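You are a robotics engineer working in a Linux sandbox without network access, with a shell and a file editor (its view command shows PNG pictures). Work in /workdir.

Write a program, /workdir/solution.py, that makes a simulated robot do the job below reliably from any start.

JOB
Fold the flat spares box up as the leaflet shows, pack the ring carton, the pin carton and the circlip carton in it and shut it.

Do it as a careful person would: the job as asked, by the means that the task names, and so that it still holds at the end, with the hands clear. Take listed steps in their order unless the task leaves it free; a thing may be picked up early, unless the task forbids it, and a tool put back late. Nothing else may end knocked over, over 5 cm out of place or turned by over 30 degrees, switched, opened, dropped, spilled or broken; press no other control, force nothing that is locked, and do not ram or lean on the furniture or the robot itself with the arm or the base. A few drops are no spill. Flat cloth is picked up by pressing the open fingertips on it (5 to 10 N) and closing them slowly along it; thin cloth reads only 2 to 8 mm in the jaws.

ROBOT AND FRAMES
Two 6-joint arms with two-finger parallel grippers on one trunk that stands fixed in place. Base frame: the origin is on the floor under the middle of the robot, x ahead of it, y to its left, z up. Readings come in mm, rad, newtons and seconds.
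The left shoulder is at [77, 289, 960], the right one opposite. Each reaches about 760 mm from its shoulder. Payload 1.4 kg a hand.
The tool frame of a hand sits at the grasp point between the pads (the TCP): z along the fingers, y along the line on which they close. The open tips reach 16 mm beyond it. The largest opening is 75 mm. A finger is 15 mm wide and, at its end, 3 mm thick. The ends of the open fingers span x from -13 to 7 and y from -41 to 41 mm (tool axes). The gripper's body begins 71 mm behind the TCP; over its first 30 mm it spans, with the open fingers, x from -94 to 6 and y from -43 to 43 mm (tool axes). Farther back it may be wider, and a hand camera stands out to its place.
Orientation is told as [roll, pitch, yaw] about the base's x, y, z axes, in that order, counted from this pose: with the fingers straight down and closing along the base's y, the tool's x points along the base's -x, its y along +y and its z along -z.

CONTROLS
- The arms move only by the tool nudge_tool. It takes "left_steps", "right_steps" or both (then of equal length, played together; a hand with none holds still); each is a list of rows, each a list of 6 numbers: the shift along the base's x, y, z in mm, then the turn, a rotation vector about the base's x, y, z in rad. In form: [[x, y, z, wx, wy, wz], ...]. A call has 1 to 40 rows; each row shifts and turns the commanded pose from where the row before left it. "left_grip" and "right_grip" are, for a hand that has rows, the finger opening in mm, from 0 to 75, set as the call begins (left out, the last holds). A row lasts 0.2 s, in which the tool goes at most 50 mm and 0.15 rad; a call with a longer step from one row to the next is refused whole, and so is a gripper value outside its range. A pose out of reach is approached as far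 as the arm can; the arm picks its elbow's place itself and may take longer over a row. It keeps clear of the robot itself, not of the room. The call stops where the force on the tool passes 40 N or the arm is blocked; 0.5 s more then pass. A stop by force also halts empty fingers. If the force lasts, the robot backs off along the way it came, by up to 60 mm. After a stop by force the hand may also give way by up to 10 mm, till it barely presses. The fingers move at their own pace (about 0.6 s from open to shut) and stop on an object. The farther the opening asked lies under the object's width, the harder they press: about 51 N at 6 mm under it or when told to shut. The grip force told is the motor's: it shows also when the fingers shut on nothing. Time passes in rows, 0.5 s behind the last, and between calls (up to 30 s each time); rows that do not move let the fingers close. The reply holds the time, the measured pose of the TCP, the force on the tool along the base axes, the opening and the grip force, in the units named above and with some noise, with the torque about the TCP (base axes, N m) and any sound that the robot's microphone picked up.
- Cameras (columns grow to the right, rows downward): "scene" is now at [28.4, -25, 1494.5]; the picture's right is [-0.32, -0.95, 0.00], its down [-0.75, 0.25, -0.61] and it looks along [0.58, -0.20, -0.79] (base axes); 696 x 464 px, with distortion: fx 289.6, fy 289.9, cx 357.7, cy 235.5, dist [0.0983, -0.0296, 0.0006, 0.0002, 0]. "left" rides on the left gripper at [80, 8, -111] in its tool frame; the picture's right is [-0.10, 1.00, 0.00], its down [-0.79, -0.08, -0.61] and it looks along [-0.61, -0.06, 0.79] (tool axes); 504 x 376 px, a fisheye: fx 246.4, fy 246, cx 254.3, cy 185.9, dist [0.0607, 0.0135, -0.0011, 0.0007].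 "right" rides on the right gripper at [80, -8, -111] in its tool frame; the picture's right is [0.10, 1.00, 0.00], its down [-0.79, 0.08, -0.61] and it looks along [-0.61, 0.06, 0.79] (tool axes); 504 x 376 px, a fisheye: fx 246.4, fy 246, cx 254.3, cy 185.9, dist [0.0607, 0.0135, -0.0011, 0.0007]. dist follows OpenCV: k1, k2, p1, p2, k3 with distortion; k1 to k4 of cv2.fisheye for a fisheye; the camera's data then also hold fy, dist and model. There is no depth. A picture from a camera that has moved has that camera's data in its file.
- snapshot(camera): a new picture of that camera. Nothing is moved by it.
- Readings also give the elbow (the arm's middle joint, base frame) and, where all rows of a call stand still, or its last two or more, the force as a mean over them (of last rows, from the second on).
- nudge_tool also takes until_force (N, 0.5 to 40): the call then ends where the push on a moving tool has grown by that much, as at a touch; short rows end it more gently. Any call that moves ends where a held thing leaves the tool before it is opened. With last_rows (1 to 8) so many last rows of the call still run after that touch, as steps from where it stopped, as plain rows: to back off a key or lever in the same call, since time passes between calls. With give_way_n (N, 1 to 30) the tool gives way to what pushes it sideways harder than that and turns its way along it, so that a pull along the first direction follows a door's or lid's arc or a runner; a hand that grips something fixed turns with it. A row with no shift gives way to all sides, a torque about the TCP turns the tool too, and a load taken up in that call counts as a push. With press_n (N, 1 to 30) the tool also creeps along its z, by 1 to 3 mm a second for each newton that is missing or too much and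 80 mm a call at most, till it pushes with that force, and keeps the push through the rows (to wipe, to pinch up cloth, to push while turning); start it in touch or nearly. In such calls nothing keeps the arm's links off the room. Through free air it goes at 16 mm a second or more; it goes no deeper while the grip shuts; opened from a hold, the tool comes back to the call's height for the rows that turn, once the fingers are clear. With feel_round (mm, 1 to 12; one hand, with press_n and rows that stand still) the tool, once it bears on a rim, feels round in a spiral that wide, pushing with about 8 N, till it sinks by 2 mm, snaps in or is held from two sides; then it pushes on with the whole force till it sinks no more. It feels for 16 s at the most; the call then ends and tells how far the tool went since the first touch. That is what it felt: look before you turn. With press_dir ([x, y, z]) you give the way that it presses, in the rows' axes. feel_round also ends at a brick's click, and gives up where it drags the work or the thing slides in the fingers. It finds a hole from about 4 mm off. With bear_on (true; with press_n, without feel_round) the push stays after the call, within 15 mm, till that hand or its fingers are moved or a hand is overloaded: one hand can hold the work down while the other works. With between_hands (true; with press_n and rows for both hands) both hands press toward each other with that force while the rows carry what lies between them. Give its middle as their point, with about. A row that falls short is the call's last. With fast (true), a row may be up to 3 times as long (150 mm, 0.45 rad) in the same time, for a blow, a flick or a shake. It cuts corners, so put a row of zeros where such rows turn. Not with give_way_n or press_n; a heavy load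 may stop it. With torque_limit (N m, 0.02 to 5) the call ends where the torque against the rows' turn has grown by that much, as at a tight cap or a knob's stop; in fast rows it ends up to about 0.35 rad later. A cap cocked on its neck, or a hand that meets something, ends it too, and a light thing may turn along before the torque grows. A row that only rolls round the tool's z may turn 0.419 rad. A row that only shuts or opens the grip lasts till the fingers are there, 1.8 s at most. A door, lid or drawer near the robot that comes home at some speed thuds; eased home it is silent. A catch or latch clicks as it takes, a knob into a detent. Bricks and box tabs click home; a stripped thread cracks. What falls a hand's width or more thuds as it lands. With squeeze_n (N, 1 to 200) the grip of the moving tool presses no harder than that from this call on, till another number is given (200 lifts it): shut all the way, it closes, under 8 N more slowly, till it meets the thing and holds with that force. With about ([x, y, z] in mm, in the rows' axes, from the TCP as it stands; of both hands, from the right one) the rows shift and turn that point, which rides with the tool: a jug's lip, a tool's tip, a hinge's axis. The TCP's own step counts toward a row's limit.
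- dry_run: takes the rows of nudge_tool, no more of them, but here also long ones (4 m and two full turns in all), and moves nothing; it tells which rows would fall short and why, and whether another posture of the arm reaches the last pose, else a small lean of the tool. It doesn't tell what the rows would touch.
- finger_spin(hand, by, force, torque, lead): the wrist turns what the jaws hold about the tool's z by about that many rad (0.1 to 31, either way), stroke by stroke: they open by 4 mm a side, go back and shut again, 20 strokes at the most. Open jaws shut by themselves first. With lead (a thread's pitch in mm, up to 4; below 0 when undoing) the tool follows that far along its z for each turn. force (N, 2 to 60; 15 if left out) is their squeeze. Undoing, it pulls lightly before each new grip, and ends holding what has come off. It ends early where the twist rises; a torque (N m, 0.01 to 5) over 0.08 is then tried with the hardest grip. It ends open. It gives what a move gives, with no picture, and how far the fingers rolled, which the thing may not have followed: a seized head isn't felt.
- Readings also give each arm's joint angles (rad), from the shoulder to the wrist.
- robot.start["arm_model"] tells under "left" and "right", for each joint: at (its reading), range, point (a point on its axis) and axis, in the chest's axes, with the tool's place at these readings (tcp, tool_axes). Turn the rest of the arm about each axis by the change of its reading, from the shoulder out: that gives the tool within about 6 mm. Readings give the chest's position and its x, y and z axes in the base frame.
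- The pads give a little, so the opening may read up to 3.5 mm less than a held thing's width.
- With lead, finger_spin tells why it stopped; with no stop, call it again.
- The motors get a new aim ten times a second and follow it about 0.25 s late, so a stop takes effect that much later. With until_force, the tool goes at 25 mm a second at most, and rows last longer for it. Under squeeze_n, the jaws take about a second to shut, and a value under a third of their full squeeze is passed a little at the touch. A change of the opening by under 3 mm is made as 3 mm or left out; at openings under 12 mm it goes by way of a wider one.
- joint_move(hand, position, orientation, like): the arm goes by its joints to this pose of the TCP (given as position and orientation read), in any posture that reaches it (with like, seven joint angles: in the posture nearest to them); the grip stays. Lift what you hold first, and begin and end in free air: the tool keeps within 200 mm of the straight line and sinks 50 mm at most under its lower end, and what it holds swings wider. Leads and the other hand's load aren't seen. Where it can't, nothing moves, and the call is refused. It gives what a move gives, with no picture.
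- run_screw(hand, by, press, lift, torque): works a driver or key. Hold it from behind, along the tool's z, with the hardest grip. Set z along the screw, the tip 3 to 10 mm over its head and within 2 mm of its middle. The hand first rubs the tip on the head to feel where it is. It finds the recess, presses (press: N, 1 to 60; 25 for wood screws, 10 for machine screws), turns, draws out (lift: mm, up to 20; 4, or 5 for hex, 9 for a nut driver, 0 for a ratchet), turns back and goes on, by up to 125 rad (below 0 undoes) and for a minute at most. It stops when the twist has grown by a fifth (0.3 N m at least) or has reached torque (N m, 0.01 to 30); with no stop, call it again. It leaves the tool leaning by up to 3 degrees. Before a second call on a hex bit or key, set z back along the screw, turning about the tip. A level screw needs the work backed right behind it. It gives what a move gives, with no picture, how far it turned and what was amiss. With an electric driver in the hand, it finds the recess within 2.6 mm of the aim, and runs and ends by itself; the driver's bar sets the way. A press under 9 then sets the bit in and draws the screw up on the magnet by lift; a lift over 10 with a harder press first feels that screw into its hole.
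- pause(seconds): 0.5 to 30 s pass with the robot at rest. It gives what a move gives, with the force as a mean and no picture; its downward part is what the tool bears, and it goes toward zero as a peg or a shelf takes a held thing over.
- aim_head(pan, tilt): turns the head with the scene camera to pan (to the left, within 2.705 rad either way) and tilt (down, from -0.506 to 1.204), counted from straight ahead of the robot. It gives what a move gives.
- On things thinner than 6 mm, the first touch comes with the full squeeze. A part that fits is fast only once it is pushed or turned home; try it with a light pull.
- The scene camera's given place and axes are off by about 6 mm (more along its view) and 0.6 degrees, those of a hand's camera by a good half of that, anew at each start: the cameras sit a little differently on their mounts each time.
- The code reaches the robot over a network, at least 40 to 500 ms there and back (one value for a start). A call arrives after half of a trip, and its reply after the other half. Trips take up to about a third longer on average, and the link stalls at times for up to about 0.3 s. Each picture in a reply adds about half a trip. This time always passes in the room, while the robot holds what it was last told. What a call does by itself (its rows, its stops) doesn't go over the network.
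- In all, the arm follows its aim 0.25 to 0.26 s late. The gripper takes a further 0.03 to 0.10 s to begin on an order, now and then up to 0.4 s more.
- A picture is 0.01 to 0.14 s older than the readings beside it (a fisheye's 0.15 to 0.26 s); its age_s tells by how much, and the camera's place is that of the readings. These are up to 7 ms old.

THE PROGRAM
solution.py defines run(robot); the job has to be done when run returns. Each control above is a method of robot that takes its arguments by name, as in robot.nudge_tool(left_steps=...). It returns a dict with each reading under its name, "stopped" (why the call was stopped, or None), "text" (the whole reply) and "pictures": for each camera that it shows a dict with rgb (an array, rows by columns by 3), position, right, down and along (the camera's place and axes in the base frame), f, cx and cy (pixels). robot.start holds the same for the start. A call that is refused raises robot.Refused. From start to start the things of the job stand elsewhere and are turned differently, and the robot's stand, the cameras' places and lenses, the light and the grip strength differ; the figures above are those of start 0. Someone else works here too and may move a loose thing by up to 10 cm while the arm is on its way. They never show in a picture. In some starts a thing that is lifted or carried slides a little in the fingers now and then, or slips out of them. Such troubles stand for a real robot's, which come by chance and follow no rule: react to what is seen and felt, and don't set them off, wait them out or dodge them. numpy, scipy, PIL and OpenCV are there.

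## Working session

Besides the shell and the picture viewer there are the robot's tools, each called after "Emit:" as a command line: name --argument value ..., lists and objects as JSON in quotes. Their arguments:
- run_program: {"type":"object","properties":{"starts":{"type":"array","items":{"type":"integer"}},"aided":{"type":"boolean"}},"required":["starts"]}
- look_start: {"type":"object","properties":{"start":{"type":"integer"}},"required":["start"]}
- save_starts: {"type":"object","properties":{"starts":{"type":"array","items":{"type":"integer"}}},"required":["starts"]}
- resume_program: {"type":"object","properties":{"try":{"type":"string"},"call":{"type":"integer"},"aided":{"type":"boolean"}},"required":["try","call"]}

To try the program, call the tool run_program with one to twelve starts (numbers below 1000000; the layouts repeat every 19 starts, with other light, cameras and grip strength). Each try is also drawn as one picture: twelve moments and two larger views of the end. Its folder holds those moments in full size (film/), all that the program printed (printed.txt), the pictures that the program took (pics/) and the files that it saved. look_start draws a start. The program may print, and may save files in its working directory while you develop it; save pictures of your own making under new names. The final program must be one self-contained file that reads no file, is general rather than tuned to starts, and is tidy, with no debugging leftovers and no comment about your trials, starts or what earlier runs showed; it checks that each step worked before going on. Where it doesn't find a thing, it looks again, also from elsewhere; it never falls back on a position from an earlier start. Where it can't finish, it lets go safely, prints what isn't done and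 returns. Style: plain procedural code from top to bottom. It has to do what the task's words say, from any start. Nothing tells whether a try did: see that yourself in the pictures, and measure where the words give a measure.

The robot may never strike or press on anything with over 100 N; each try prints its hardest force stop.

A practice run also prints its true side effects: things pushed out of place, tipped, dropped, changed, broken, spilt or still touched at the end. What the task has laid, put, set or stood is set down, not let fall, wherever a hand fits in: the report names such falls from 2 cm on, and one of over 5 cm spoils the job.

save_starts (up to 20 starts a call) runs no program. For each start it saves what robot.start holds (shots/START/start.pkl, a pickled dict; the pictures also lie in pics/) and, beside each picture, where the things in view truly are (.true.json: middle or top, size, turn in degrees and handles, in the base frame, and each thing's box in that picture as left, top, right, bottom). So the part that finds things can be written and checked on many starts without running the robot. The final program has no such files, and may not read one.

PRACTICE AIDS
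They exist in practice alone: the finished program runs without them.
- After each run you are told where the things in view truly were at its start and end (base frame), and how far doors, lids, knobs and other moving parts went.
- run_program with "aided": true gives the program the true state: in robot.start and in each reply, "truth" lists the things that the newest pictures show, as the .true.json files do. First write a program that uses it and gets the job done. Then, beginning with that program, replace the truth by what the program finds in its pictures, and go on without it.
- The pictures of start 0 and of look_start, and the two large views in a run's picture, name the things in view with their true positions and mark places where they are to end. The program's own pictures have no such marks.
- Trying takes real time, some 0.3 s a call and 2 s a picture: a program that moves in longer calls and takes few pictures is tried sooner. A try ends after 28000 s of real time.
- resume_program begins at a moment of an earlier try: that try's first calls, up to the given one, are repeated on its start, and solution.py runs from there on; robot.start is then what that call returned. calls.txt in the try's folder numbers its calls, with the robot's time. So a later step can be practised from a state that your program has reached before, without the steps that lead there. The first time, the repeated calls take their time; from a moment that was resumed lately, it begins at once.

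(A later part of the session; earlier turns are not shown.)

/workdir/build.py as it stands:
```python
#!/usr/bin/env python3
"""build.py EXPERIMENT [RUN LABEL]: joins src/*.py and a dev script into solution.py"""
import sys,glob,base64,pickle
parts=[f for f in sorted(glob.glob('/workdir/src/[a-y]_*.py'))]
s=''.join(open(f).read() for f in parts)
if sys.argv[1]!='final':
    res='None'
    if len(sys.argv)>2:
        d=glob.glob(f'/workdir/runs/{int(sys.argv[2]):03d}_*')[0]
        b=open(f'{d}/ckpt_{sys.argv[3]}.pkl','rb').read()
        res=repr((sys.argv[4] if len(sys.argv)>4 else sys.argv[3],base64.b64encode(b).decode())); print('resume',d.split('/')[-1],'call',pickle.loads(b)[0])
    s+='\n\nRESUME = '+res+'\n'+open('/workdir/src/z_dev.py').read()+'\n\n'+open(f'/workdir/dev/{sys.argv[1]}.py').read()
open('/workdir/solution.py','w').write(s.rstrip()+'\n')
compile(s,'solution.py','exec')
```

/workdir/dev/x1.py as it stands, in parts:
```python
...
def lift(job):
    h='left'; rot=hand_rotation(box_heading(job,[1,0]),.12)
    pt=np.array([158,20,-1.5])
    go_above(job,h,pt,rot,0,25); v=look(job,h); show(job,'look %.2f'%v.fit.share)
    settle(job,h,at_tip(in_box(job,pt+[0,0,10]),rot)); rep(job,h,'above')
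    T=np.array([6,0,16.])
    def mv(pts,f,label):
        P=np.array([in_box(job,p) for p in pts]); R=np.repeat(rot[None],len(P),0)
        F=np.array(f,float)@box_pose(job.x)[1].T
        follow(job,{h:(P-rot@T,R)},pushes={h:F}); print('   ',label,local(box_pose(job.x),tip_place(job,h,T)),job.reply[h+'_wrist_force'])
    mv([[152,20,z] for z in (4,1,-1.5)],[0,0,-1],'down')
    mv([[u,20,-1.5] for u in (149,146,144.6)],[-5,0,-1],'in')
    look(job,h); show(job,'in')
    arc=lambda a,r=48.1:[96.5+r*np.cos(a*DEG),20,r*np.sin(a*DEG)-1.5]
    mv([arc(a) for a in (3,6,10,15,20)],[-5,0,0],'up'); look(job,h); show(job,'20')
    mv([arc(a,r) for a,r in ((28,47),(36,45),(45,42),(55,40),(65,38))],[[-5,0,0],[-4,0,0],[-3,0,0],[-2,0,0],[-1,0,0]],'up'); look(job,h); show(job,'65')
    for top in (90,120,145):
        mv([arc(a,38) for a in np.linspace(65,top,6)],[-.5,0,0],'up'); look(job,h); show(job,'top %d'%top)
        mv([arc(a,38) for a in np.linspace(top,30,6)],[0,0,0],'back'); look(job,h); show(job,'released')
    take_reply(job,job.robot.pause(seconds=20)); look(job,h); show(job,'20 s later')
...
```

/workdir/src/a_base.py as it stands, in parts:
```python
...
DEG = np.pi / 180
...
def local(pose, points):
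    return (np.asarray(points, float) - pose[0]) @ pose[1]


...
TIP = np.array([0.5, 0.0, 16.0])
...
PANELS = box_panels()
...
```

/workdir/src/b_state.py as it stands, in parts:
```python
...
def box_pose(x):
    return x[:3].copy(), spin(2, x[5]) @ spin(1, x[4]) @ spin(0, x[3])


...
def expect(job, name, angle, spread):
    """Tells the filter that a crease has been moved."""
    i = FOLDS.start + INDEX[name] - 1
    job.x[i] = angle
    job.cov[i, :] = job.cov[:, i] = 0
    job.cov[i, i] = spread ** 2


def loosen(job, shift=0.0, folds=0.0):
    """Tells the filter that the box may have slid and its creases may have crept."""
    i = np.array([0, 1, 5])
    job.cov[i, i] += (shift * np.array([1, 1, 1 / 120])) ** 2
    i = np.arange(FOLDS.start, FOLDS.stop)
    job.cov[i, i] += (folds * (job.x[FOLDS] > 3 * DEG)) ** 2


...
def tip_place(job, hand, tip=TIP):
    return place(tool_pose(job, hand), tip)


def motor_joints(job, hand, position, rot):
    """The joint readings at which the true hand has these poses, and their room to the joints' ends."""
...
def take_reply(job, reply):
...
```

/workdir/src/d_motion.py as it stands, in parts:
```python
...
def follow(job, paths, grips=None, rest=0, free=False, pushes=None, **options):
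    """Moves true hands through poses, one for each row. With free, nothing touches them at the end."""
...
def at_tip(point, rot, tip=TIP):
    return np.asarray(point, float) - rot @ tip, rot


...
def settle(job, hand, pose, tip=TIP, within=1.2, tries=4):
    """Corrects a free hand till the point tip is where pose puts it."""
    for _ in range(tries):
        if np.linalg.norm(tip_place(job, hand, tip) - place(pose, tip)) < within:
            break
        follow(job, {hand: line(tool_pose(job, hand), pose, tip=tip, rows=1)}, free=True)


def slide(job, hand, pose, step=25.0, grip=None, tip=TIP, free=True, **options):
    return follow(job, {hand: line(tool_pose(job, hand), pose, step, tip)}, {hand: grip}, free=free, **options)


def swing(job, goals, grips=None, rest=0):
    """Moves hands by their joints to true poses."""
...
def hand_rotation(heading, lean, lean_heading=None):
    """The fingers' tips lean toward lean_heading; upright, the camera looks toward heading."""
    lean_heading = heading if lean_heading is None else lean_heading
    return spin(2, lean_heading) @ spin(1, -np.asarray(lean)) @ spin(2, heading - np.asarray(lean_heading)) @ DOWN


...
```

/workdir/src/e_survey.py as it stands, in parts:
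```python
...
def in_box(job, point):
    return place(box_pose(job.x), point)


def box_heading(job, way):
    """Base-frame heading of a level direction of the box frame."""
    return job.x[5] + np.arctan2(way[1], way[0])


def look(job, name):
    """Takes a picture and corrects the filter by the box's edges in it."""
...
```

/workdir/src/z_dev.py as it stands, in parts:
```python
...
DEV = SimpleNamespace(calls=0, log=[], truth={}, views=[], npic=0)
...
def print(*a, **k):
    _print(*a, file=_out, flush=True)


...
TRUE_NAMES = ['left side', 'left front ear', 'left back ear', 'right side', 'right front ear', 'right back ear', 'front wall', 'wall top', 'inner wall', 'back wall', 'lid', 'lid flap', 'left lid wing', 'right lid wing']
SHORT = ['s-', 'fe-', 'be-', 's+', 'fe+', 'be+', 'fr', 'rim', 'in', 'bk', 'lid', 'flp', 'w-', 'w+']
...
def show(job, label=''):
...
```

View /workdir/runs/008_start4/film.png

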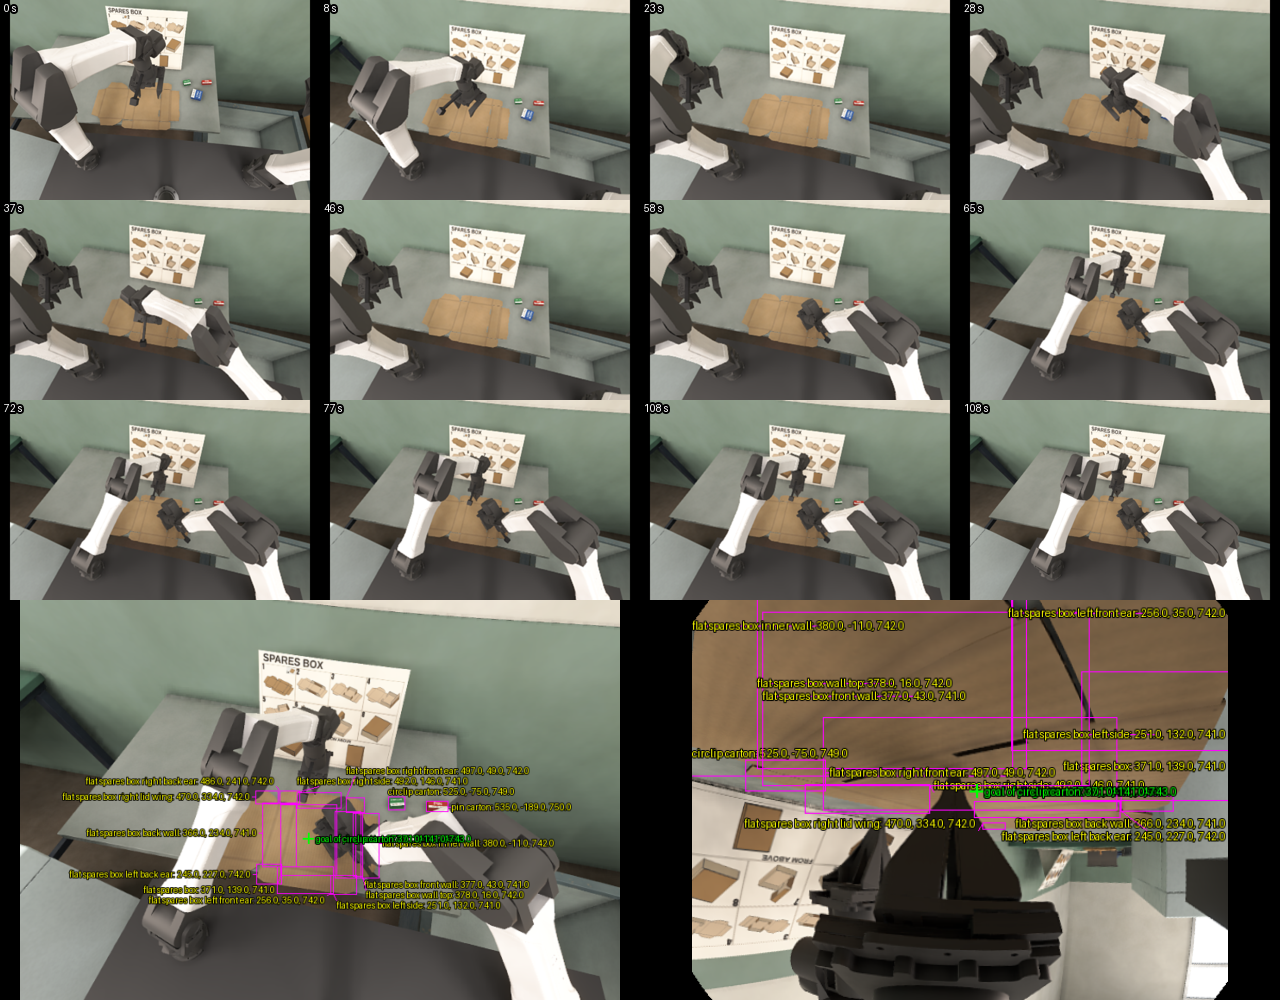

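```bash
cd /workdir; ./p 008; ls runs/008_start4/pics runs/008_start4/film; cat runs/008_start4/printed.txt | head -30; python3 -c "
import json;d=json.load(open([f for f in __import__('glob').glob('shots/4/**/*scene*.true.json',recursive=True)][0]));
for t in d: print(t)" | cut -c1-400
```

```text
/workdir/runs/008_start4
--- lift at call 32, clock 62
  34 look 1.00      box 379 127 741.4 y1.2 (373 137 741 y2 t0)
    above left tip [157.   19.7   7.8] F [-5.1, 1.9, -2.6] lag [ -1 -14  -8   5  10  16]
    down [150.1  21.4  -0.9] [1.3, -0.7, 6.4]
    in [140.5  19.8   0.3] [14.6, -2.4, -1.1]
  41 in             box 379 127 742.1 y1.2 (373 137 741 y2 t0)
    up [141.5  22.    9.4] [16.6, -2.4, -3.0]
  43 20             box 379 127 742.1 y1.2 (371 138 741 y3 t0) s+ -0/8
    up [99.6 20.8 31.8] [9.8, -2.2, -1.5]
  45 65             box 379 127 742.1 y1.2 (371 139 741 y3 t0)
    up [91.3 21.7 33.9] [10.5, -2.5, -2.0]
  47 top 90         box 379 127 742.1 y1.2 (371 139 741 y3 t0)
    back [128.7  21.3  16.7] [-9.4, 2.8, 0.6]
  49 released       box 379 127 742.2 y1.3 (371 139 741 y3 t0)
    up [71.7 23.  28.9] [8.3, -2.7, -1.5]
  51 top 120        box 378 126 743.1 y1.3 (371 139 741 y3 t0)
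    back [128.9  21.2  16.5] [-10.8, 2.8, 0.2]
  53 released       box 378 126 743.3 y1.3 (371 139 741 y3 t0)
    up [56.2 24.5 18.1] [7.4, -1.7, -3.0]
  55 top 145        box 378 126 743.7 y1.4 (371 139 741 y3 t0)
    back [130.   21.3  15.9] [-11.4, 2.3, 1.6]
  57 released       box 378 126 743.8 y1.4 (371 139 741 y3 t0)
  59 20 s later     box 378 126 744.0 y1.4 (371 139 741 y3 t0)
--- end at call 59, clock 108
runs/008_start4/film:
00_0s.png
01_8s.png
02_23s.png
03_28s.png
04_37s.png
05_46s.png
06_58s.png
07_65s.png
08_72s.png
09_77s.png
10_108s.png
11_108s.png

runs/008_start4/pics:
044_left.json
044_left.png
052_left.json
052_left.png
054_left.json
054_left.png
056_left.json
056_left.png
059_left.json
059_left.png
061_left.json
061_left.png
063_left.json
063_left.png
066_left.json
066_left.png
068_left.json
068_left.png
070_left.json
070_left.png
073_left.json
073_left.png
time_s
things
```

```bash
cd /workdir; python3 - <<'E'
import pickle
log,views=pickle.load(open('runs/008_start4/log.pkl','rb'))
for n,name,kw,r in log[6:14]:
    t={x['name']:x for x in r.get('truth',[])}
    print(n,name,len(t),t.get('flat spares box right side',{}).get('now'),t.get('flat spares box',{}).get('centre'))
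for x in log[10][3]['truth'][:3]: print(x)
print([x['name'] for x in log[10][3]['truth']])
print(log[9][3]['text'])
E
```

```text
39 nudge_tool 16 0.0 [373.0, 137.0, 741.0]
40 nudge_tool 16 -0.0 [373.0, 137.0, 741.0]
41 snapshot 16 -0.0 [373.0, 137.0, 741.0]
42 nudge_tool 16 8.0 [371.0, 138.0, 741.0]
43 snapshot 16 8.0 [371.0, 138.0, 741.0]
44 nudge_tool 16 -0.0 [371.0, 139.0, 741.0]
45 snapshot 16 -0.0 [371.0, 139.0, 741.0]
46 nudge_tool 16 -0.0 [371.0, 139.0, 741.0]
{'name': 'flat spares box', 'centre': [371.0, 138.0, 741.0], 'size': [193.0, 143.0, 3.0], 'yaw': 3.0, 'tilt': 0, 'foot_top_z': [740.0, 743.0]}
{'name': 'ring carton', 'centre': [448.0, -132.0, 749.0], 'size': [56.0, 56.0, 18.0], 'yaw': 167.0, 'tilt': 0, 'foot_top_z': [740.0, 758.0]}
{'name': 'flat spares box inside', 'top': [371.0, 140.0, 743.0], 'size': [166.0, 106.0], 'yaw': 3.0}
['flat spares box', 'ring carton', 'flat spares box inside', 'pin carton', 'circlip carton', 'flat spares box right side', 'flat spares box front wall', 'flat spares box wall top', 'flat spares box right back ear', 'flat spares box inner wall', 'flat spares box left front ear', 'flat spares box left side', 'flat spares box right front ear', 'flat spares box back wall', 'flat spares box right lid wing', 'flat spares box left back ear']
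clock: 73.3
left_position: [517.3, 163.4, 763.5]
left_orientation: [0.071, -0.078, 0.049]
left_wrist_force: [16.6, -2.4, -3.0]
left_wrist_torque: [-0.11, -0.18, -0.02]
left_grip_width: 0.0
left_grip_force: 42.3
left_joint angles: [0.291, 1.155, 0.0, 0.897, 1.038, 1.663, 0.342]
left_elbow: [309.7, 225.2, 1066.9]
right_position: [346.3, 84.8, 758.1]
right_orientation: [0.0, -0.701, 0.927]
right_wrist_force: [-3.9, -4.5, 16.2]
right_wrist_torque: [-0.06, -0.06, 0.05]
right_grip_width: 0.0
right_grip_force: 41.5
right_joint angles: [0.932, 0.71, 0.0, 1.951, -0.223, 1.574, 0.003]
right_elbow: [174.8, -146.0, 1159.9]
left joints allow a turn about the tool's z of: [2.443, -1.745]
chest position: [-0.2, 0.0, 960.1]
chest axes: [[1.0, 0.0, 0.0001], [0.0, 1.0, 0.0001], [-0.0001, -0.0001, 1.0]]
head pan, tilt: [0.201, 0.998]
```

View /workdir/runs/008_start4/pics/054_left.png

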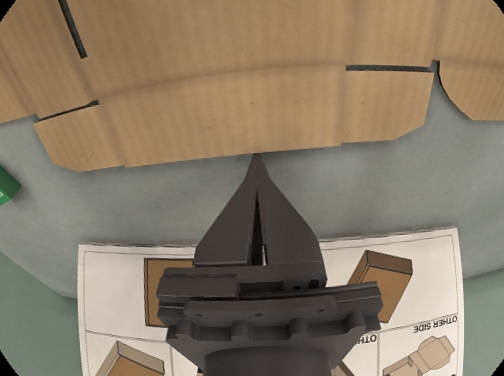

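```bash
cd /workdir; cat > dev/x2.py <<'E'
def tipbox(job,h,T=TIP): return local(box_pose(job.x),tip_place(job,h,T))
def tr(name): return DEV.truth.get(TRUE_NAMES[SHORT.index(name)],{}).get('now',np.nan)
def tb(): return DEV.truth['flat spares box']['centre'][:2]+[DEV.truth['flat spares box']['yaw']]
def go_above(job,h,pt,rot,grip,height=60,T=TIP):
    swing(job,{h:at_tip(in_box(job,np.array(pt)+[0,0,height]),rot,T)},{h:grip},rest=1)
def attempt(job,h,alpha,pre,opening=30):
    rot=hand_rotation(box_heading(job,[0,-1]),alpha*DEG,box_heading(job,[-1,0]))
    uax=box_pose(job.x)[1][:,0]
    side=np.sign(rot[:,1]@uax)
    T=np.array([0.5,side*opening/2,16.])
    low=-1.5+2.5*np.sin(max(alpha,0)*DEG)
    pt=np.array([153,20,low])
    print('attempt',alpha,pre,'room',motor_joints(job,h,*at_tip(in_box(job,pt),rot,T))[1])
    go_above(job,h,pt,rot,opening,25,T); loosen(job,2); v=look(job,h); show(job,'look %.2f'%v.fit.share)
    settle(job,h,at_tip(in_box(job,pt+[0,0,8]),rot,T),T)
    def mv(pts,f,label):
        P=np.array([in_box(job,p) for p in pts]); R=np.repeat(rot[None],len(P),0)
        F=np.array(f,float)@box_pose(job.x)[1].T
        follow(job,{h:(P-rot@T,R)},pushes={h:F}); p=tipbox(job,h,T)
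        print('   %-5s'%label,p,'r %.1f a %.1f'%(np.hypot(p[0]-96.5,p[2]),np.arctan2(p[2],p[0]-96.5)/DEG),job.reply[h+'_wrist_force'],'wall',tr('s+'),tb())
    mv([[151,20,z] for z in (4,1,low)],[0,0,-1],'down')
    mv([[u,20,low] for u in (149,146,144.6)],[-pre,0,-1],'in')
    arc=lambda a,r=48.1:[96.5+r*np.cos(a*DEG),20,r*np.sin(a*DEG)+low]
    for a in (2,4,7,10,14,19,25,32,40):
        mv([arc(a)],[-pre*np.cos(a*DEG),0,-pre*np.sin(a*DEG)],'%d'%a)
        if a>=10 and tr('s+')<1: break
    slide(job,h,at_tip(in_box(job,[165,20,50]),rot,T),tip=T)
    print('   left',tr('s+'))
def lift(job):
    attempt(job,'left',0,6)
    attempt(job,'left',0,3)
    attempt(job,'left',-10,6)
DEV_STEPS=[('lift',lift)]
E
./build.py x2 7 lift
```

```text
resume 007_start4 call 32
```

Emit:
resume_program --try "007_start4" --call 32 --aided true

```text
start 4: the program ran to its end; ended at 102 s after 38 calls; force stops 0; side effects: kit box is still touched; picture: runs/009_start4/film.png
truly, at the start (base frame, mm): flat spares box middle [372.0, 136.0, 741.0], turned 2.0 degrees; ring carton middle [448.0, -132.0, 749.0], turned 167.0 degrees; flat spares box inside top [372.0, 137.0, 743.0], turned 2.0 degrees; pin carton middle [535.0, -189.0, 750.0], turned -83.0 degrees; circlip carton middle [525.0, -75.0, 749.0], turned -74.0 degrees; flat spares box left side middle [251.0, 132.0, 741.0], turned to 0.0 degrees (shut 90.0, open 0.0); flat spares box left front ear middle [255.0, 34.0, 741.0], turned to -0.0 degrees (shut 90.0, open 0.0); flat spares box front wall middle [375.0, 40.0, 741.0], turned to -0.0 degrees (shut 90.0, open 0.0); flat spares box wall top middle [376.0, 13.0, 741.0], turned to -0.0 degrees (shut 90.0, open 0.0); flat spares box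 inner wall middle [377.0, -14.0, 741.0], turned to -0.0 degrees (shut 90.0, open 0.0); flat spares box left back ear middle [248.0, 227.0, 741.0], turned to 0.0 degrees (shut 90.0, open 0.0); flat spares box back wall middle [369.0, 231.0, 741.0], turned to -0.0 degrees (shut 90.0, open 0.0); flat spares box right side middle [492.0, 140.0, 741.0], turned to 0.0 degrees (shut 90.0, open 0.0); flat spares box right front ear middle [496.0, 42.0, 741.0], turned to -0.0 degrees (shut 90.0, open 0.0); flat spares box right back ear middle [489.0, 235.0, 741.0], turned to 0.0 degrees (shut 90.0, open 0.0); flat spares box left lid wing middle [255.0, 321.0, 741.0], turned to 0.0 degrees (shut 90.0, open 0.0)
truly, at the end (base frame, mm): flat spares box middle [373.0, 137.0, 741.0], turned 2.0 degrees; flat spares box inside top [373.0, 139.0, 743.0], turned 2.0 degrees; pin carton middle [535.0, -189.0, 750.0], turned -83.0 degrees; circlip carton middle [525.0, -75.0, 749.0], turned -74.0 degrees; flat spares box front wall middle [376.0, 42.0, 741.0], turned to 0.0 degrees (shut 90.0, open 0.0); flat spares box right side middle [493.0, 142.0, 741.0], turned to -0.0 degrees (shut 90.0, open 0.0); flat spares box wall top middle [377.0, 14.0, 742.0], turned to -0.0 degrees (shut 90.0, open 0.0); flat spares box inner wall middle [378.0, -13.0, 742.0], turned to -0.0 degrees (shut 90.0, open 0.0); flat spares box right back ear middle [490.0, 237.0, 742.0], turned to 0.0 degrees (shut 90.0, open 0.0); flat spares box left front ear middle [256.0, 36.0, 741.0], turned to 0.0 degrees (shut 90.0, open 0.0); flat spares box left side middle [252.0, 133.0, 741.0], turned to 0.0 degrees (shut 90.0, open 0.0); flat spares box right front ear middle [497.0, 44.0, 742.0], turned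 to 0.0 degrees (shut 90.0, open 0.0); flat spares box back wall middle [369.0, 233.0, 741.0], turned to 0.0 degrees (shut 90.0, open 0.0); flat spares box left back ear middle [249.0, 228.0, 742.0], turned to 0.0 degrees (shut 90.0, open 0.0); flat spares box right lid wing middle [476.0, 330.0, 742.0], turned to 0.0 degrees (shut 90.0, open 0.0); leaflet middle [722.0, 171.0, 873.0], turned -91.0 degrees
truly, parts that move: flat spares box left side turns from 90 (shut) to 0 (open) degrees: 0 at the start, 0 to 0 on the way, 0 at the end; flat spares box left front ear turns from 90 (shut) to 0 (open) degrees: -0 at the start, -0 to -0 on the way, 0 at the end; flat spares box front wall turns from 90 (shut) to 0 (open) degrees: -0 at the start, -0 to -0 on the way, 0 at the end; flat spares box wall top turns from 90 (shut) to 0 (open) degrees: -0 at the start, -0 to -0 on the way, -0 at the end; flat spares box inner wall turns from 90 (shut) to 0 (open) degrees: -0 at the start, -0 to -0 on the way, -0 at the end; flat spares box left back ear turns from 90 (shut) to 0 (open) degrees: 0 at the start, 0 to 0 on the way, 0 at the end; flat spares box back wall turns from 90 (shut) to 0 (open) degrees: -0 at the start, -0 to -0 on the way, 0 at the end; flat spares box right side turns from 90 (shut) to 0 (open) degrees: 0 at the start, 0 to 0 on the way, -0 at the end
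```

```bash
cd /workdir; ./p
```

```text
/workdir/runs/009_start4
--- lift at call 32, clock 62
attempt 0 6 room 0.4521468447675778
  34 look 0.92      box 380 128 740.9 y0.9 (373 137 741 y2 t0)
   down  [149.5  19.3   3. ] r 53.1 a 3.2 [6.7, -3.1, 6.9] wall -0.0 [373.0, 137.0, 2.0]
   in    [139.8  19.9   2.9] r 43.4 a 3.8 [12.4, -2.6, -0.1] wall -0.0 [373.0, 137.0, 2.0]
   2     [139.7  20.    2.5] r 43.3 a 3.3 [-3.7, 3.6, 3.4] wall -0.0 [373.0, 137.0, 2.0]
   4     [139.4  20.8   2.5] r 42.9 a 3.3 [6.0, -2.5, 4.8] wall -0.0 [373.0, 137.0, 2.0]
   7     [140.1  20.2   2.6] r 43.7 a 3.5 [2.3, -0.4, -0.2] wall -0.0 [373.0, 137.0, 2.0]
   10    [116.8  27.2   4.9] r 20.9 a 13.6 [3.3, -1.1, -0.4] wall -0.0 [373.0, 137.0, 2.0]
   left -0.0
attempt 0 3 room 0.44527035856350716
  46 look 0.97      box 381 127 741.0 y1.4 (373 137 741 y2 t0)
   down  [151.5  19.9   3.3] r 55.1 a 3.4 [2.1, -0.4, 6.7] wall -0.0 [373.0, 137.0, 2.0]
   in    [142.6  19.6   3.9] r 46.3 a 4.9 [12.1, -3.0, 0.2] wall -0.0 [373.0, 137.0, 2.0]
   2     [142.4  19.9   3.5] r 46.0 a 4.4 [-0.7, 1.7, 5.8] wall -0.0 [373.0, 137.0, 2.0]
   4     [142.1  20.2   3.2] r 45.7 a 4.0 [-0.7, 1.5, 4.2] wall -0.0 [373.0, 137.0, 2.0]
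   7     [143.   20.5   3.7] r 46.6 a 4.5 [5.5, -2.3, 0.0] wall -0.0 [373.0, 137.0, 2.0]
   10    [137.   22.2   4.2] r 40.8 a 6.0 [10.6, -4.9, -2.2] wall -0.0 [373.0, 137.0, 2.0]
   left -0.0
attempt -10 6 room 0.7922114461127405
  59 look 0.97      box 381 127 740.9 y1.6 (373 137 741 y2 t0)
   down  [151.2  20.2   8.7] r 55.4 a 9.1 [1.4, -0.7, 10.5] wall -0.0 [373.0, 137.0, 2.0]
   in    [144.3  21.    9.7] r 48.8 a 11.5 [9.1, -1.3, 3.7] wall -0.0 [373.0, 137.0, 2.0]
   2     [143.6  21.1   8.7] r 47.9 a 10.5 [5.8, 0.0, 10.5] wall -0.0 [373.0, 137.0, 2.0]
   4     [143.6  21.    8.5] r 47.8 a 10.3 [5.3, 0.3, 10.1] wall -0.0 [373.0, 137.0, 2.0]
   7     [143.5  21.    8.6] r 47.8 a 10.4 [8.4, -0.9, 8.8] wall -0.0 [373.0, 137.0, 2.0]
   10    [143.6  21.    8.6] r 47.9 a 10.4 [4.3, 0.3, 7.6] wall -0.0 [373.0, 137.0, 2.0]
   left -0.0
--- end at call 70, clock 102
```

```bash
cd /workdir; python3 - <<'E'
s=open('dev/x2.py').read()
s=s.replace("""    attempt(job,'left',0,6)
    attempt(job,'left',0,3)
    attempt(job,'left',-10,6)""","""    attempt(job,'left',8,6,60)
    attempt(job,'left',8,3,60)
    attempt(job,'left',11,9,45)""")
open('dev/x2.py','w').write(s)
E
./build.py x2 7 lift
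```

```text
resume 007_start4 call 32
```

Emit:
resume_program --try "007_start4" --call 32 --aided true

```text
start 4: the program ran to its end; ended at 76 s after 12 calls; force stops 0; side effects: kit box is still touched; kit box right side is still touched; picture: runs/010_start4/film.png
truly, at the start (base frame, mm): flat spares box middle [372.0, 136.0, 741.0], turned 2.0 degrees; ring carton middle [448.0, -132.0, 749.0], turned 167.0 degrees; flat spares box inside top [372.0, 137.0, 743.0], turned 2.0 degrees; pin carton middle [535.0, -189.0, 750.0], turned -83.0 degrees; circlip carton middle [525.0, -75.0, 749.0], turned -74.0 degrees; flat spares box left side middle [251.0, 132.0, 741.0], turned to 0.0 degrees (shut 90.0, open 0.0); flat spares box left front ear middle [255.0, 34.0, 741.0], turned to -0.0 degrees (shut 90.0, open 0.0); flat spares box front wall middle [375.0, 40.0, 741.0], turned to -0.0 degrees (shut 90.0, open 0.0); flat spares box wall top middle [376.0, 13.0, 741.0], turned to -0.0 degrees (shut 90.0, open 0.0); flat spares box inner wall middle [377.0, -14.0, 741.0], turned to -0.0 degrees (shut 90.0, open 0.0); flat spares box left back ear middle [248.0, 227.0, 741.0], turned to 0.0 degrees (shut 90.0, open 0.0); flat spares box back wall middle [369.0, 231.0, 741.0], turned to -0.0 degrees (shut 90.0, open 0.0); flat spares box right side middle [492.0, 140.0, 741.0], turned to 0.0 degrees (shut 90.0, open 0.0); flat spares box right front ear middle [496.0, 42.0, 741.0], turned to -0.0 degrees (shut 90.0, open 0.0); flat spares box right back ear middle [489.0, 235.0, 741.0], turned to 0.0 degrees (shut 90.0, open 0.0); flat spares box left lid wing middle [255.0, 321.0, 741.0], turned to 0.0 degrees (shut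 90.0, open 0.0)
truly, at the end (base frame, mm): flat spares box middle [373.0, 137.0, 741.0], turned 2.0 degrees; flat spares box inside top [373.0, 139.0, 743.0], turned 2.0 degrees; pin carton middle [535.0, -189.0, 750.0], turned -83.0 degrees; circlip carton middle [525.0, -75.0, 749.0], turned -74.0 degrees; flat spares box right side middle [493.0, 141.0, 742.0], turned to 0.7 degrees (shut 90.0, open 0.0); flat spares box front wall middle [376.0, 41.0, 741.0], turned to 0.0 degrees (shut 90.0, open 0.0); flat spares box wall top middle [377.0, 14.0, 742.0], turned to -0.0 degrees (shut 90.0, open 0.0); flat spares box right back ear middle [490.0, 237.0, 742.0], turned to 0.0 degrees (shut 90.0, open 0.0); flat spares box inner wall middle [378.0, -13.0, 742.0], turned to -0.0 degrees (shut 90.0, open 0.0); flat spares box left front ear middle [256.0, 35.0, 741.0], turned to 0.0 degrees (shut 90.0, open 0.0); flat spares box left side middle [252.0, 133.0, 741.0], turned to 0.0 degrees (shut 90.0, open 0.0); flat spares box right front ear middle [497.0, 44.0, 742.0], turned to 0.0 degrees (shut 90.0, open 0.0); flat spares box back wall middle [369.0, 233.0, 741.0], turned to 0.0 degrees (shut 90.0, open 0.0); flat spares box right lid wing middle [476.0, 330.0, 742.0], turned to 0.0 degrees (shut 90.0, open 0.0); flat spares box left back ear middle [249.0, 228.0, 742.0], turned to 0.0 degrees (shut 90.0, open 0.0); flat spares box lid middle [366.0, 323.0, 742.0], turned to -0.0 degrees (shut 90.0, open 0.0)
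truly, parts that move: flat spares box left side turns from 90 (shut) to 0 (open) degrees: 0 at the start, 0 to 0 on the way, 0 at the end; flat spares box left front ear turns from 90 (shut) to 0 (open) degrees: -0 at the start, -0 to -0 on the way, 0 at the end; flat spares box front wall turns from 90 (shut) to 0 (open) degrees: -0 at the start, -0 to -0 on the way, 0 at the end; flat spares box wall top turns from 90 (shut) to 0 (open) degrees: -0 at the start, -0 to -0 on the way, -0 at the end; flat spares box inner wall turns from 90 (shut) to 0 (open) degrees: -0 at the start, -0 to -0 on the way, -0 at the end; flat spares box left back ear turns from 90 (shut) to 0 (open) degrees: 0 at the start, 0 to 0 on the way, 0 at the end; flat spares box back wall turns from 90 (shut) to 0 (open) degrees: -0 at the start, -0 to -0 on the way, 0 at the end; flat spares box right side turns from 90 (shut) to 0 (open) degrees: 0 at the start, 0 to 0.7 on the way, 0.7 at the end
```

```bash
cd /workdir; ./p
```

```text
/workdir/runs/010_start4
--- lift at call 32, clock 62
attempt 8 6 room 0.19734643549054298
  34 look 0.93      box 380 128 740.5 y0.7 (373 137 741 y2 t0)
   down  [150.1  19.6  -1.7] r 53.7 a -1.8 [-4.1, 1.7, 4.1] wall 0.0 [373.0, 137.0, 2.0]
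   in    [139.4  19.5  -0.7] r 42.9 a -1.0 [14.3, -3.7, -1.0] wall -0.0 [373.0, 137.0, 2.0]
   2     [139.7  19.3  -0.8] r 43.2 a -1.1 [4.2, 0.6, -0.3] wall 0.0 [373.0, 137.0, 2.0]
   4     [140.5  19.3  -0.9] r 44.0 a -1.2 [7.8, -1.1, -3.2] wall 0.0 [373.0, 137.0, 2.0]
   7     [140.4  19.5  -0.8] r 43.9 a -1.0 [12.4, -4.8, -2.1] wall 0.1 [373.0, 137.0, 2.0]
   10    [140.3  19.5  -0.1] r 43.8 a -0.2 [5.6, -1.4, -2.9] wall 0.6 [373.0, 137.0, 2.0]
Traceback (most recent call last):
  File "solution.py", line 1071, in lift
    attempt(job,'left',8,6,60)
    ~~~~~~~^^^^^^^^^^^^^^^^^^^
  File "solution.py", line 1068, in attempt
    slide(job,h,at_tip(in_box(job,[165,20,50]),rot,T),tip=T)
    ~~~~~^^^^^^^^^^^^^^^^^^^^^^^^^^^^^^^^^^^^^^^^^^^^^^^^^^^
  File "solution.py", line 830, in slide
    return follow(job, {hand: line(tool_pose(job, hand), pose, step, tip)}, {hand: grip}, free=free, **options)
  File "solution.py", line 767, in follow
    raise Failed(f"the {hand} hand cannot reach where it is needed")
<run_path>.Failed: the left hand cannot reach where it is needed
```

```bash
cd /workdir; cat > dev/x2.py <<'E'
def tipbox(job,h,T=TIP): return local(box_pose(job.x),tip_place(job,h,T))
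def tr(name): return DEV.truth.get(TRUE_NAMES[SHORT.index(name)],{}).get('now',np.nan)
def tb(): return DEV.truth['flat spares box']['centre'][:2]+[DEV.truth['flat spares box']['yaw']]
def go_above(job,h,pt,rot,grip,height=60,T=TIP):
    swing(job,{h:at_tip(in_box(job,np.array(pt)+[0,0,height]),rot,T)},{h:grip},rest=1)
def attempt(job,h,alpha,pre,opening=30):
    rot=hand_rotation(box_heading(job,[0,-1]),alpha*DEG,box_heading(job,[-1,0]))
    uax=box_pose(job.x)[1][:,0]
    side=np.sign(rot[:,1]@uax)
    T=np.array([0.5,side*opening/2,16.])
    low=-1.5+2.5*np.sin(max(alpha,0)*DEG)
    pt=np.array([153,20,low])
    print('attempt',alpha,pre,'room',motor_joints(job,h,*at_tip(in_box(job,pt),rot,T))[1])
    go_above(job,h,pt,rot,opening,20,T); loosen(job,2); v=look(job,h); show(job,'look %.2f'%v.fit.share)
    settle(job,h,at_tip(in_box(job,pt+[0,0,8]),rot,T),T)
    def mv(pts,f,label):
        P=np.array([in_box(job,p) for p in pts]); R=np.repeat(rot[None],len(P),0)
        F=np.array(f,float)@box_pose(job.x)[1].T
        follow(job,{h:(P-rot@T,R)},pushes={h:F}); p=tipbox(job,h,T)
        a=job.arms[h]
        print('   %-5s'%label,p,'a %.1f'%(np.arctan2(p[2]-low,p[0]-u0)/DEG),job.reply[h+'_wrist_force'],((a.aim-a.q)*1000).round().astype(int),a.way.round().astype(int),'wall',tr('s+'),tb())
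    u0=96.5
    mv([[151,20,z] for z in (4,1,low)],[0,0,-1],'down')
    mv([[u,20,low] for u in (149,146,144.6)],[-pre,0,-1],'in')
    u0=tipbox(job,h,T)[0]-48.1
    arc=lambda a,r=48.1:[u0+r*np.cos(a*DEG),20,r*np.sin(a*DEG)+low]
    for a in (4,8,12,16,20,25,30,36,43,50,60):
        mv([arc(a)],[-pre*np.cos(a*DEG),0,-pre*np.sin(a*DEG)],'%d'%a)
        if tipbox(job,h,T)[2]>6 and tr('s+')<1: break
    look(job,h)
    slide(job,h,at_tip(in_box(job,[150,20,60]),hand_rotation(box_heading(job,[0,-1]),.1,box_heading(job,[1,0])),T),tip=T)
    print('   left',tr('s+'))
def lift(job):
    attempt(job,'left',8,6,60)
    attempt(job,'left',8,3,60)
    attempt(job,'left',8,9,60)
DEV_STEPS=[('lift',lift)]
E
./build.py x2 7 lift
```

```text
resume 007_start4 call 32
```

Emit:
resume_program --try "007_start4" --call 32 --aided true

```text
start 4: the program ran to its end; ended at 121 s after 63 calls; force stops 0; side effects: kit box is still touched; picture: runs/011_start4/film.png
truly, at the start (base frame, mm): flat spares box middle [372.0, 136.0, 741.0], turned 2.0 degrees; ring carton middle [448.0, -132.0, 749.0], turned 167.0 degrees; flat spares box inside top [372.0, 137.0, 743.0], turned 2.0 degrees; pin carton middle [535.0, -189.0, 750.0], turned -83.0 degrees; circlip carton middle [525.0, -75.0, 749.0], turned -74.0 degrees; flat spares box left side middle [251.0, 132.0, 741.0], turned to 0.0 degrees (shut 90.0, open 0.0); flat spares box left front ear middle [255.0, 34.0, 741.0], turned to -0.0 degrees (shut 90.0, open 0.0); flat spares box front wall middle [375.0, 40.0, 741.0], turned to -0.0 degrees (shut 90.0, open 0.0); flat spares box wall top middle [376.0, 13.0, 741.0], turned to -0.0 degrees (shut 90.0, open 0.0); flat spares box inner wall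 middle [377.0, -14.0, 741.0], turned to -0.0 degrees (shut 90.0, open 0.0); flat spares box left back ear middle [248.0, 227.0, 741.0], turned to 0.0 degrees (shut 90.0, open 0.0); flat spares box back wall middle [369.0, 231.0, 741.0], turned to -0.0 degrees (shut 90.0, open 0.0); flat spares box right side middle [492.0, 140.0, 741.0], turned to 0.0 degrees (shut 90.0, open 0.0); flat spares box right front ear middle [496.0, 42.0, 741.0], turned to -0.0 degrees (shut 90.0, open 0.0); flat spares box right back ear middle [489.0, 235.0, 741.0], turned to 0.0 degrees (shut 90.0, open 0.0); flat spares box left lid wing middle [255.0, 321.0, 741.0], turned to 0.0 degrees (shut 90.0, open 0.0)
truly, at the end (base frame, mm): flat spares box middle [369.0, 140.0, 741.0], turned 5.0 degrees; flat spares box inside top [369.0, 142.0, 743.0], turned 5.0 degrees; pin carton middle [535.0, -189.0, 750.0], turned -83.0 degrees; circlip carton middle [525.0, -75.0, 749.0], turned -74.0 degrees; flat spares box front wall middle [376.0, 45.0, 742.0], turned to 0.0 degrees (shut 90.0, open 0.0); flat spares box right side middle [485.0, 149.0, 755.0], turned to 33.6 degrees (shut 90.0, open 0.0); flat spares box wall top middle [379.0, 17.0, 742.0], turned to -0.0 degrees (shut 90.0, open 0.0); flat spares box right back ear middle [477.0, 244.0, 755.0], turned to 0.0 degrees (shut 90.0, open 0.0); flat spares box inner wall middle [381.0, -9.0, 742.0], turned to -0.0 degrees (shut 90.0, open 0.0); flat spares box left front ear middle [256.0, 34.0, 742.0], turned to 0.0 degrees (shut 90.0, open 0.0); flat spares box left side middle [249.0, 131.0, 742.0], turned to 0.0 degrees (shut 90.0, open 0.0); flat spares box right front ear middle [493.0, 52.0, 755.0], turned to 0.0 degrees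 (shut 90.0, open 0.0); flat spares box back wall middle [361.0, 236.0, 741.0], turned to 0.0 degrees (shut 90.0, open 0.0); flat spares box left back ear middle [241.0, 226.0, 742.0], turned to 0.0 degrees (shut 90.0, open 0.0); flat spares box right lid wing middle [464.0, 338.0, 742.0], turned to 0.0 degrees (shut 90.0, open 0.0); flat spares box lid middle [354.0, 326.0, 741.0], turned to -0.0 degrees (shut 90.0, open 0.0)
truly, parts that move: flat spares box left side turns from 90 (shut) to 0 (open) degrees: 0 at the start, 0 to 0 on the way, 0 at the end; flat spares box left front ear turns from 90 (shut) to 0 (open) degrees: -0 at the start, -0 to -0 on the way, 0 at the end; flat spares box front wall turns from 90 (shut) to 0 (open) degrees: -0 at the start, -0 to -0 on the way, 0 at the end; flat spares box wall top turns from 90 (shut) to 0 (open) degrees: -0 at the start, -0 to -0 on the way, -0 at the end; flat spares box inner wall turns from 90 (shut) to 0 (open) degrees: -0 at the start, -0 to -0 on the way, -0 at the end; flat spares box left back ear turns from 90 (shut) to 0 (open) degrees: 0 at the start, 0 to 0 on the way, 0 at the end; flat spares box back wall turns from 90 (shut) to 0 (open) degrees: -0 at the start, -0 to -0 on the way, 0 at the end; flat spares box right side turns from 90 (shut) to 0 (open) degrees: 0 at the start, 0 to 70.6 on the way, 33.6 at the end
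```

```bash
cd /workdir; ./p
```

```text
/workdir/runs/011_start4
--- lift at call 32, clock 62
attempt 8 6 room 0.19734643549054298
  34 look 0.93      box 379 128 740.5 y1.0 (373 137 741 y2 t0)
   down  [151.2  19.4  -1.2] a -0.0 [0.0, -0.1, 4.1] [ -5  34  18 -22   8 -11] [-1  1  1 -1  1 -1] wall 0.0 [373.0, 137.0, 2.0]
   in    [140.5  19.7  -0.2] a 1.2 [14.2, -4.0, -1.1] [-13  -9  39 100 -43  32] [-1 -1  1 -1  1  1] wall -0.0 [373.0, 137.0, 2.0]
   4     [140.1  19.9  -0.5] a 0.8 [15.8, -3.8, -1.9] [-14 -24  48 114 -46   8] [-1 -1  1 -1  0 -1] wall -0.0 [373.0, 137.0, 2.0]
   8     [140.4  19.9   0.2] a 1.6 [14.5, -2.5, -3.3] [-13 -19  31 151 -50  13] [ 0 -1  1  0  0 -1] wall 0.8 [373.0, 137.0, 2.0]
   12    [141.   19.7   1.3] a 2.9 [6.4, 0.5, -4.0] [-14 -26  16 155 -63  36] [-1 -1 -1  1 -1  0] wall 1.7 [373.0, 137.0, 2.0]
   16    [140.2  19.8   3.4] a 5.5 [16.6, -2.4, -3.9] [-17 -27  42 152 -67  38] [-1 -1  1  1 -1  1] wall 4.4 [373.0, 137.0, 2.0]
   20    [139.9  20.1   5.6] a 8.1 [16.6, -2.2, -4.0] [-19 -25  38 154 -67  39] [-1 -1  1  1 -1  1] wall 7.0 [373.0, 137.0, 2.0]
   25    [139.4  20.3   8.2] a 11.2 [16.5, -2.3, -3.8] [-19 -26  40 150 -68  37] [-1 -1  1  1 -1  1] wall 10.2 [372.0, 137.0, 2.0]
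   30    [138.4  21.2  10.8] a 14.5 [16.6, -1.7, -4.5] [-20 -20  26 157 -70  37] [-1 -1  1  1 -1  1] wall 13.1 [372.0, 137.0, 2.0]
   36    [138.2  21.2  11.6] a 15.6 [17.2, -2.9, -4.1] [-23 -33  42 146 -68  37] [-1 -1  1  1 -1  1] wall 14.3 [372.0, 138.0, 2.0]
   43    [132.5  21.8  16.1] a 23.3 [11.8, -2.3, -1.6] [-23 -29  37 128 -60  32] [-1 -1  1  1 -1  1] wall 2.3 [371.0, 138.0, 3.0]
   50    [85.5 22.9 16.6] a 111.2 [10.1, -3.7, -2.1] [ -2 -35  16  -7  12   8] [-1 -1  1  1  1  1] wall 1.6 [371.0, 138.0, 3.0]
   60    [90.3 23.6 21.8] a 95.2 [9.6, -4.8, -2.1] [  2 -34  23 -32   9 -16] [ 1 -1  1 -1  1 -1] wall 1.6 [371.0, 138.0, 3.0]
   left 1.6
attempt 8 3 room 0.19128701837663886
  55 look 0.95      box 379 128 740.4 y2.3 (371 138 741 y3 t0) s+ -0/2
   down  [152.   18.9  -1.7] a -0.6 [-1.9, 0.5, 5.5] [ -6  36  14 -16 -14 -14] [-1  1  1 -1 -1 -1] wall 1.6 [371.0, 138.0, 3.0]
   in    [141.1  20.1  -1.1] a 0.1 [8.6, -2.4, -1.0] [ -9 -13  19  39 -18  22] [-1 -1  1 -1  1  1] wall 1.6 [371.0, 138.0, 3.0]
   4     [140.7  20.5  -1. ] a 0.2 [14.3, -2.9, -2.8] [-13 -30  29  50 -15  14] [-1 -1  1 -1  1  0] wall 1.8 [371.0, 138.0, 3.0]
   8     [141.2  20.1   1.6] a 3.3 [13.4, -2.7, -3.2] [-12 -27  23  93 -19  -4] [-1 -1  1  1  1 -1] wall 4.5 [371.0, 138.0, 3.0]
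   12    [140.9  20.4   4. ] a 6.1 [13.6, -3.5, -4.1] [-13 -24  17  97 -26   4] [-1 -1  1  1  0 -1] wall 7.3 [371.0, 138.0, 3.0]
   16    [141.8  20.    5.4] a 7.7 [5.0, 0.8, -4.5] [-13 -34   1  94 -38  28] [-1 -1 -1  1 -1  1] wall 9.1 [371.0, 138.0, 3.0]
   20    [140.6  20.5   7.5] a 10.3 [16.0, -4.1, -4.2] [-14 -30  20 101 -42  24] [-1 -1  1  1 -1  1] wall 11.5 [371.0, 138.0, 3.0]
   25    [140.   20.6   8.9] a 12.1 [15.4, -3.5, -4.0] [-15 -34  21 103 -43  25] [-1 -1  1  1 -1  1] wall 13.3 [371.0, 138.0, 3.0]
   30    [139.4  20.7  11. ] a 14.7 [14.7, -2.9, -5.2] [-16 -39  26 101 -42  26] [-1 -1  1  1 -1  1] wall 15.7 [371.0, 138.0, 3.0]
   36    [138.2  21.3  14.1] a 18.7 [15.4, -3.0, -4.7] [-18 -46  36  93 -42  27] [-1 -1  1  1 -1  1] wall 19.5 [371.0, 139.0, 3.0]
   43    [135.7  22.4  19.9] a 26.2 [14.7, -2.3, -4.0] [-21 -38  27  94 -43  27] [-1 -1  1  1 -1  1] wall 26.5 [371.0, 139.0, 3.0]
   50    [133.2  22.5  24.2] a 32.3 [14.6, -1.5, -3.0] [-22 -41  35  84 -42  23] [-1 -1  1  1 -1  1] wall 32.7 [371.0, 139.0, 3.0]
   60    [127.6  22.4  31.5] a 43.4 [12.8, -2.0, -3.0] [-22 -30  25  80 -40  27] [-1 -1  1  1 -1  1] wall 43.8 [371.0, 139.0, 3.0]
   left 17.7
attempt 8 9 room 0.20121765214133247
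  76 look 0.85      box 374 127 740.7 y3.1 (371 139 741 y3 t0) s+ -0/18
   down  [152.8  17.8  -1. ] a 0.2 [-0.5, -0.6, 6.1] [ -1  37  13 -13  -7 -11] [-1  1  1 -1  0  0] wall 17.7 [371.0, 139.0, 3.0]
   in    [137.8  18.7   1.5] a 3.7 [16.0, -2.7, -0.4] [-20   1  52 149 -72  43] [-1 -1  1 -1  0  1] wall 20.8 [371.0, 139.0, 4.0]
   4     [134.6  18.7   8.6] a 12.3 [14.7, -1.8, -0.2] [-23  10  47 161 -52  11] [-1 -1  1 -1  1 -1] wall 30.0 [370.0, 139.0, 4.0]
   8     [134.2  18.6   8.6] a 12.3 [2.0, 3.7, 4.6] [-21  64  37 161 -54  14] [-1  1  0 -1  1 -1] wall 30.2 [370.0, 139.0, 4.0]
   12    [133.9  18.5   7.9] a 11.5 [6.1, 0.1, 4.8] [-18  57  38 167 -59  15] [-1  1  1 -1  1 -1] wall 29.6 [370.0, 139.0, 4.0]
   16    [133.9  17.9   9.7] a 13.8 [8.9, -2.2, -1.4] [-12  -4  27 194 -59  15] [ 0 -1 -1  1  1 -1] wall 32.5 [370.0, 139.0, 4.0]
   20    [129.1  19.4  15.3] a 22.7 [14.4, -4.2, 0.8] [ -8   7  49 172 -59  17] [ 1 -1  1  1  1 -1] wall 39.7 [369.0, 140.0, 4.0]
   25    [127.8  20.1  15.7] a 23.8 [12.9, -2.8, -0.1] [ -9   2  50 127 -59  15] [ 1 -1  1 -1  1 -1] wall 40.1 [369.0, 140.0, 4.0]
   30    [128.1  20.6  15.7] a 23.7 [14.8, -3.0, 0.1] [-13   3  37 137 -60  14] [ 1 -1  1 -1  1 -1] wall 40.2 [369.0, 140.0, 5.0]
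   36    [128.1  21.5  17.8] a 26.3 [13.9, -1.6, -1.0] [-26   1  39 168 -59  14] [-1 -1  1  1  1 -1] wall 43.8 [369.0, 140.0, 5.0]
   43    [125.6  21.   21. ] a 31.7 [13.7, -0.9, -0.4] [-25  -4  47 146 -57  42] [-1 -1  1  1  1  1] wall 49.1 [369.0, 140.0, 5.0]
   50    [118.8  21.   26.4] a 43.5 [13.4, -1.5, 0.3] [-21   6  36 121 -53  32] [-1 -1  1  1  1  1] wall 59.6 [369.0, 140.0, 5.0]
   60    [111.2  21.2  29.8] a 55.2 [11.7, -1.3, 0.8] [-17   3  34  85 -47  26] [-1 -1  1  1  1  1] wall 70.3 [369.0, 140.0, 5.0]
   left 33.6
--- end at call 95, clock 121
```

```bash
cd /workdir; cat > dev/common.py <<'E'
def tipbox(job,h,T=TIP): return local(box_pose(job.x),tip_place(job,h,T))
def tr(name): return DEV.truth.get(TRUE_NAMES[SHORT.index(name)],{}).get('now',np.nan)
def tb(): return DEV.truth['flat spares box']['centre']+[DEV.truth['flat spares box']['yaw'],DEV.truth['flat spares box']['tilt']]
def go_above(job,h,pt,rot,grip,height=60,T=TIP):
    swing(job,{h:at_tip(in_box(job,np.array(pt)+[0,0,height]),rot,T)},{h:grip},rest=1)
def wait(job,s): take_reply(job,job.robot.pause(seconds=s))
def cheat(job):
    for n,k in zip(TRUE_NAMES,PANELS[1:]):
        t=DEV.truth.get(n,{}).get('now')
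        if t is not None: expect(job,k.name,t*DEG,2*DEG)
E
sed -i "s#open('/workdir/src/z_dev.py').read()+'\\\\n\\\\n'#open('/workdir/src/z_dev.py').read()+open('/workdir/dev/common.py').read()+'\\\\n\\\\n'#" build.py; grep common build.py
cat > dev/x3.py <<'E'
def crease(job):
    h='left'; rot=hand_rotation(box_heading(job,[0,-1]),.1,box_heading(job,[1,0])); T=TIP
    cheat(job); loosen(job,3); look(job,h); show(job)
    def mv(pts,label,f=(0,0,0),grip=None):
        P=np.array([in_box(job,p) for p in pts]); R=np.repeat(rot[None],len(P),0)
        F=np.array(f,float)@box_pose(job.x)[1].T
        follow(job,{h:(P-rot@T,R)},{h:grip},pushes={h:F}); p=tipbox(job,h,T)
        a=job.arms[h]
        print('   %-9s'%label,p,job.reply[h+'_wrist_force'],((a.aim-a.q)*1000).round().astype(int),a.way.round().astype(int),'wall',tr('s+'),tb())
    mv([[155,20,z] for z in (50,35,20,10,5)],'down',grip=0)
    arc=lambda a,r=36:[96.5+r*np.cos(a*DEG),20,max(r*np.sin(a*DEG),5)]
    mv([[u,20,6] for u in (145,137)],'in')
    mv([arc(a) for a in np.linspace(15,95,8)],'95'); 
    mv([arc(a) for a in np.linspace(90,25,5)],'rel'); wait(job,5); print('5 s',tr('s+'))
    mv([arc(a) for a in np.linspace(30,95,6)],'95'); wait(job,25); print('held',tr('s+'))
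    mv([arc(a) for a in np.linspace(90,25,5)],'rel'); wait(job,20); print('20 s',tr('s+'))
    for k in range(2):
        mv([arc(a) for a in np.linspace(30,95,6)],'95')
        mv([arc(a) for a in np.linspace(90,25,5)],'rel')
    for top in (125,150,175):
        mv([arc(a) for a in np.linspace(30,top,10)],'%d'%top,f=[0,0,-3*(top>120)])
        mv([arc(a) for a in np.linspace(top-5,45,8)],'rel')
    mv([arc(a) for a in np.linspace(50,175,10)],'hard',f=[0,0,-12])
    wait(job,5); print('held',tr('s+'))
    mv([arc(a) for a in np.linspace(170,45,8)],'rel')
    wait(job,30); print('30 s',tr('s+')); look(job,h)
DEV_STEPS=[('end',crease)]
E
./build.py x3 11 end
```

```text
    s+='\n\nRESUME = '+res+'\n'+open('/workdir/src/z_dev.py').read()+open('/workdir/dev/common.py').read()+'\n\n'+open(f'/workdir/dev/{sys.argv[1]}.py').read()
resume 011_start4 call 95
```

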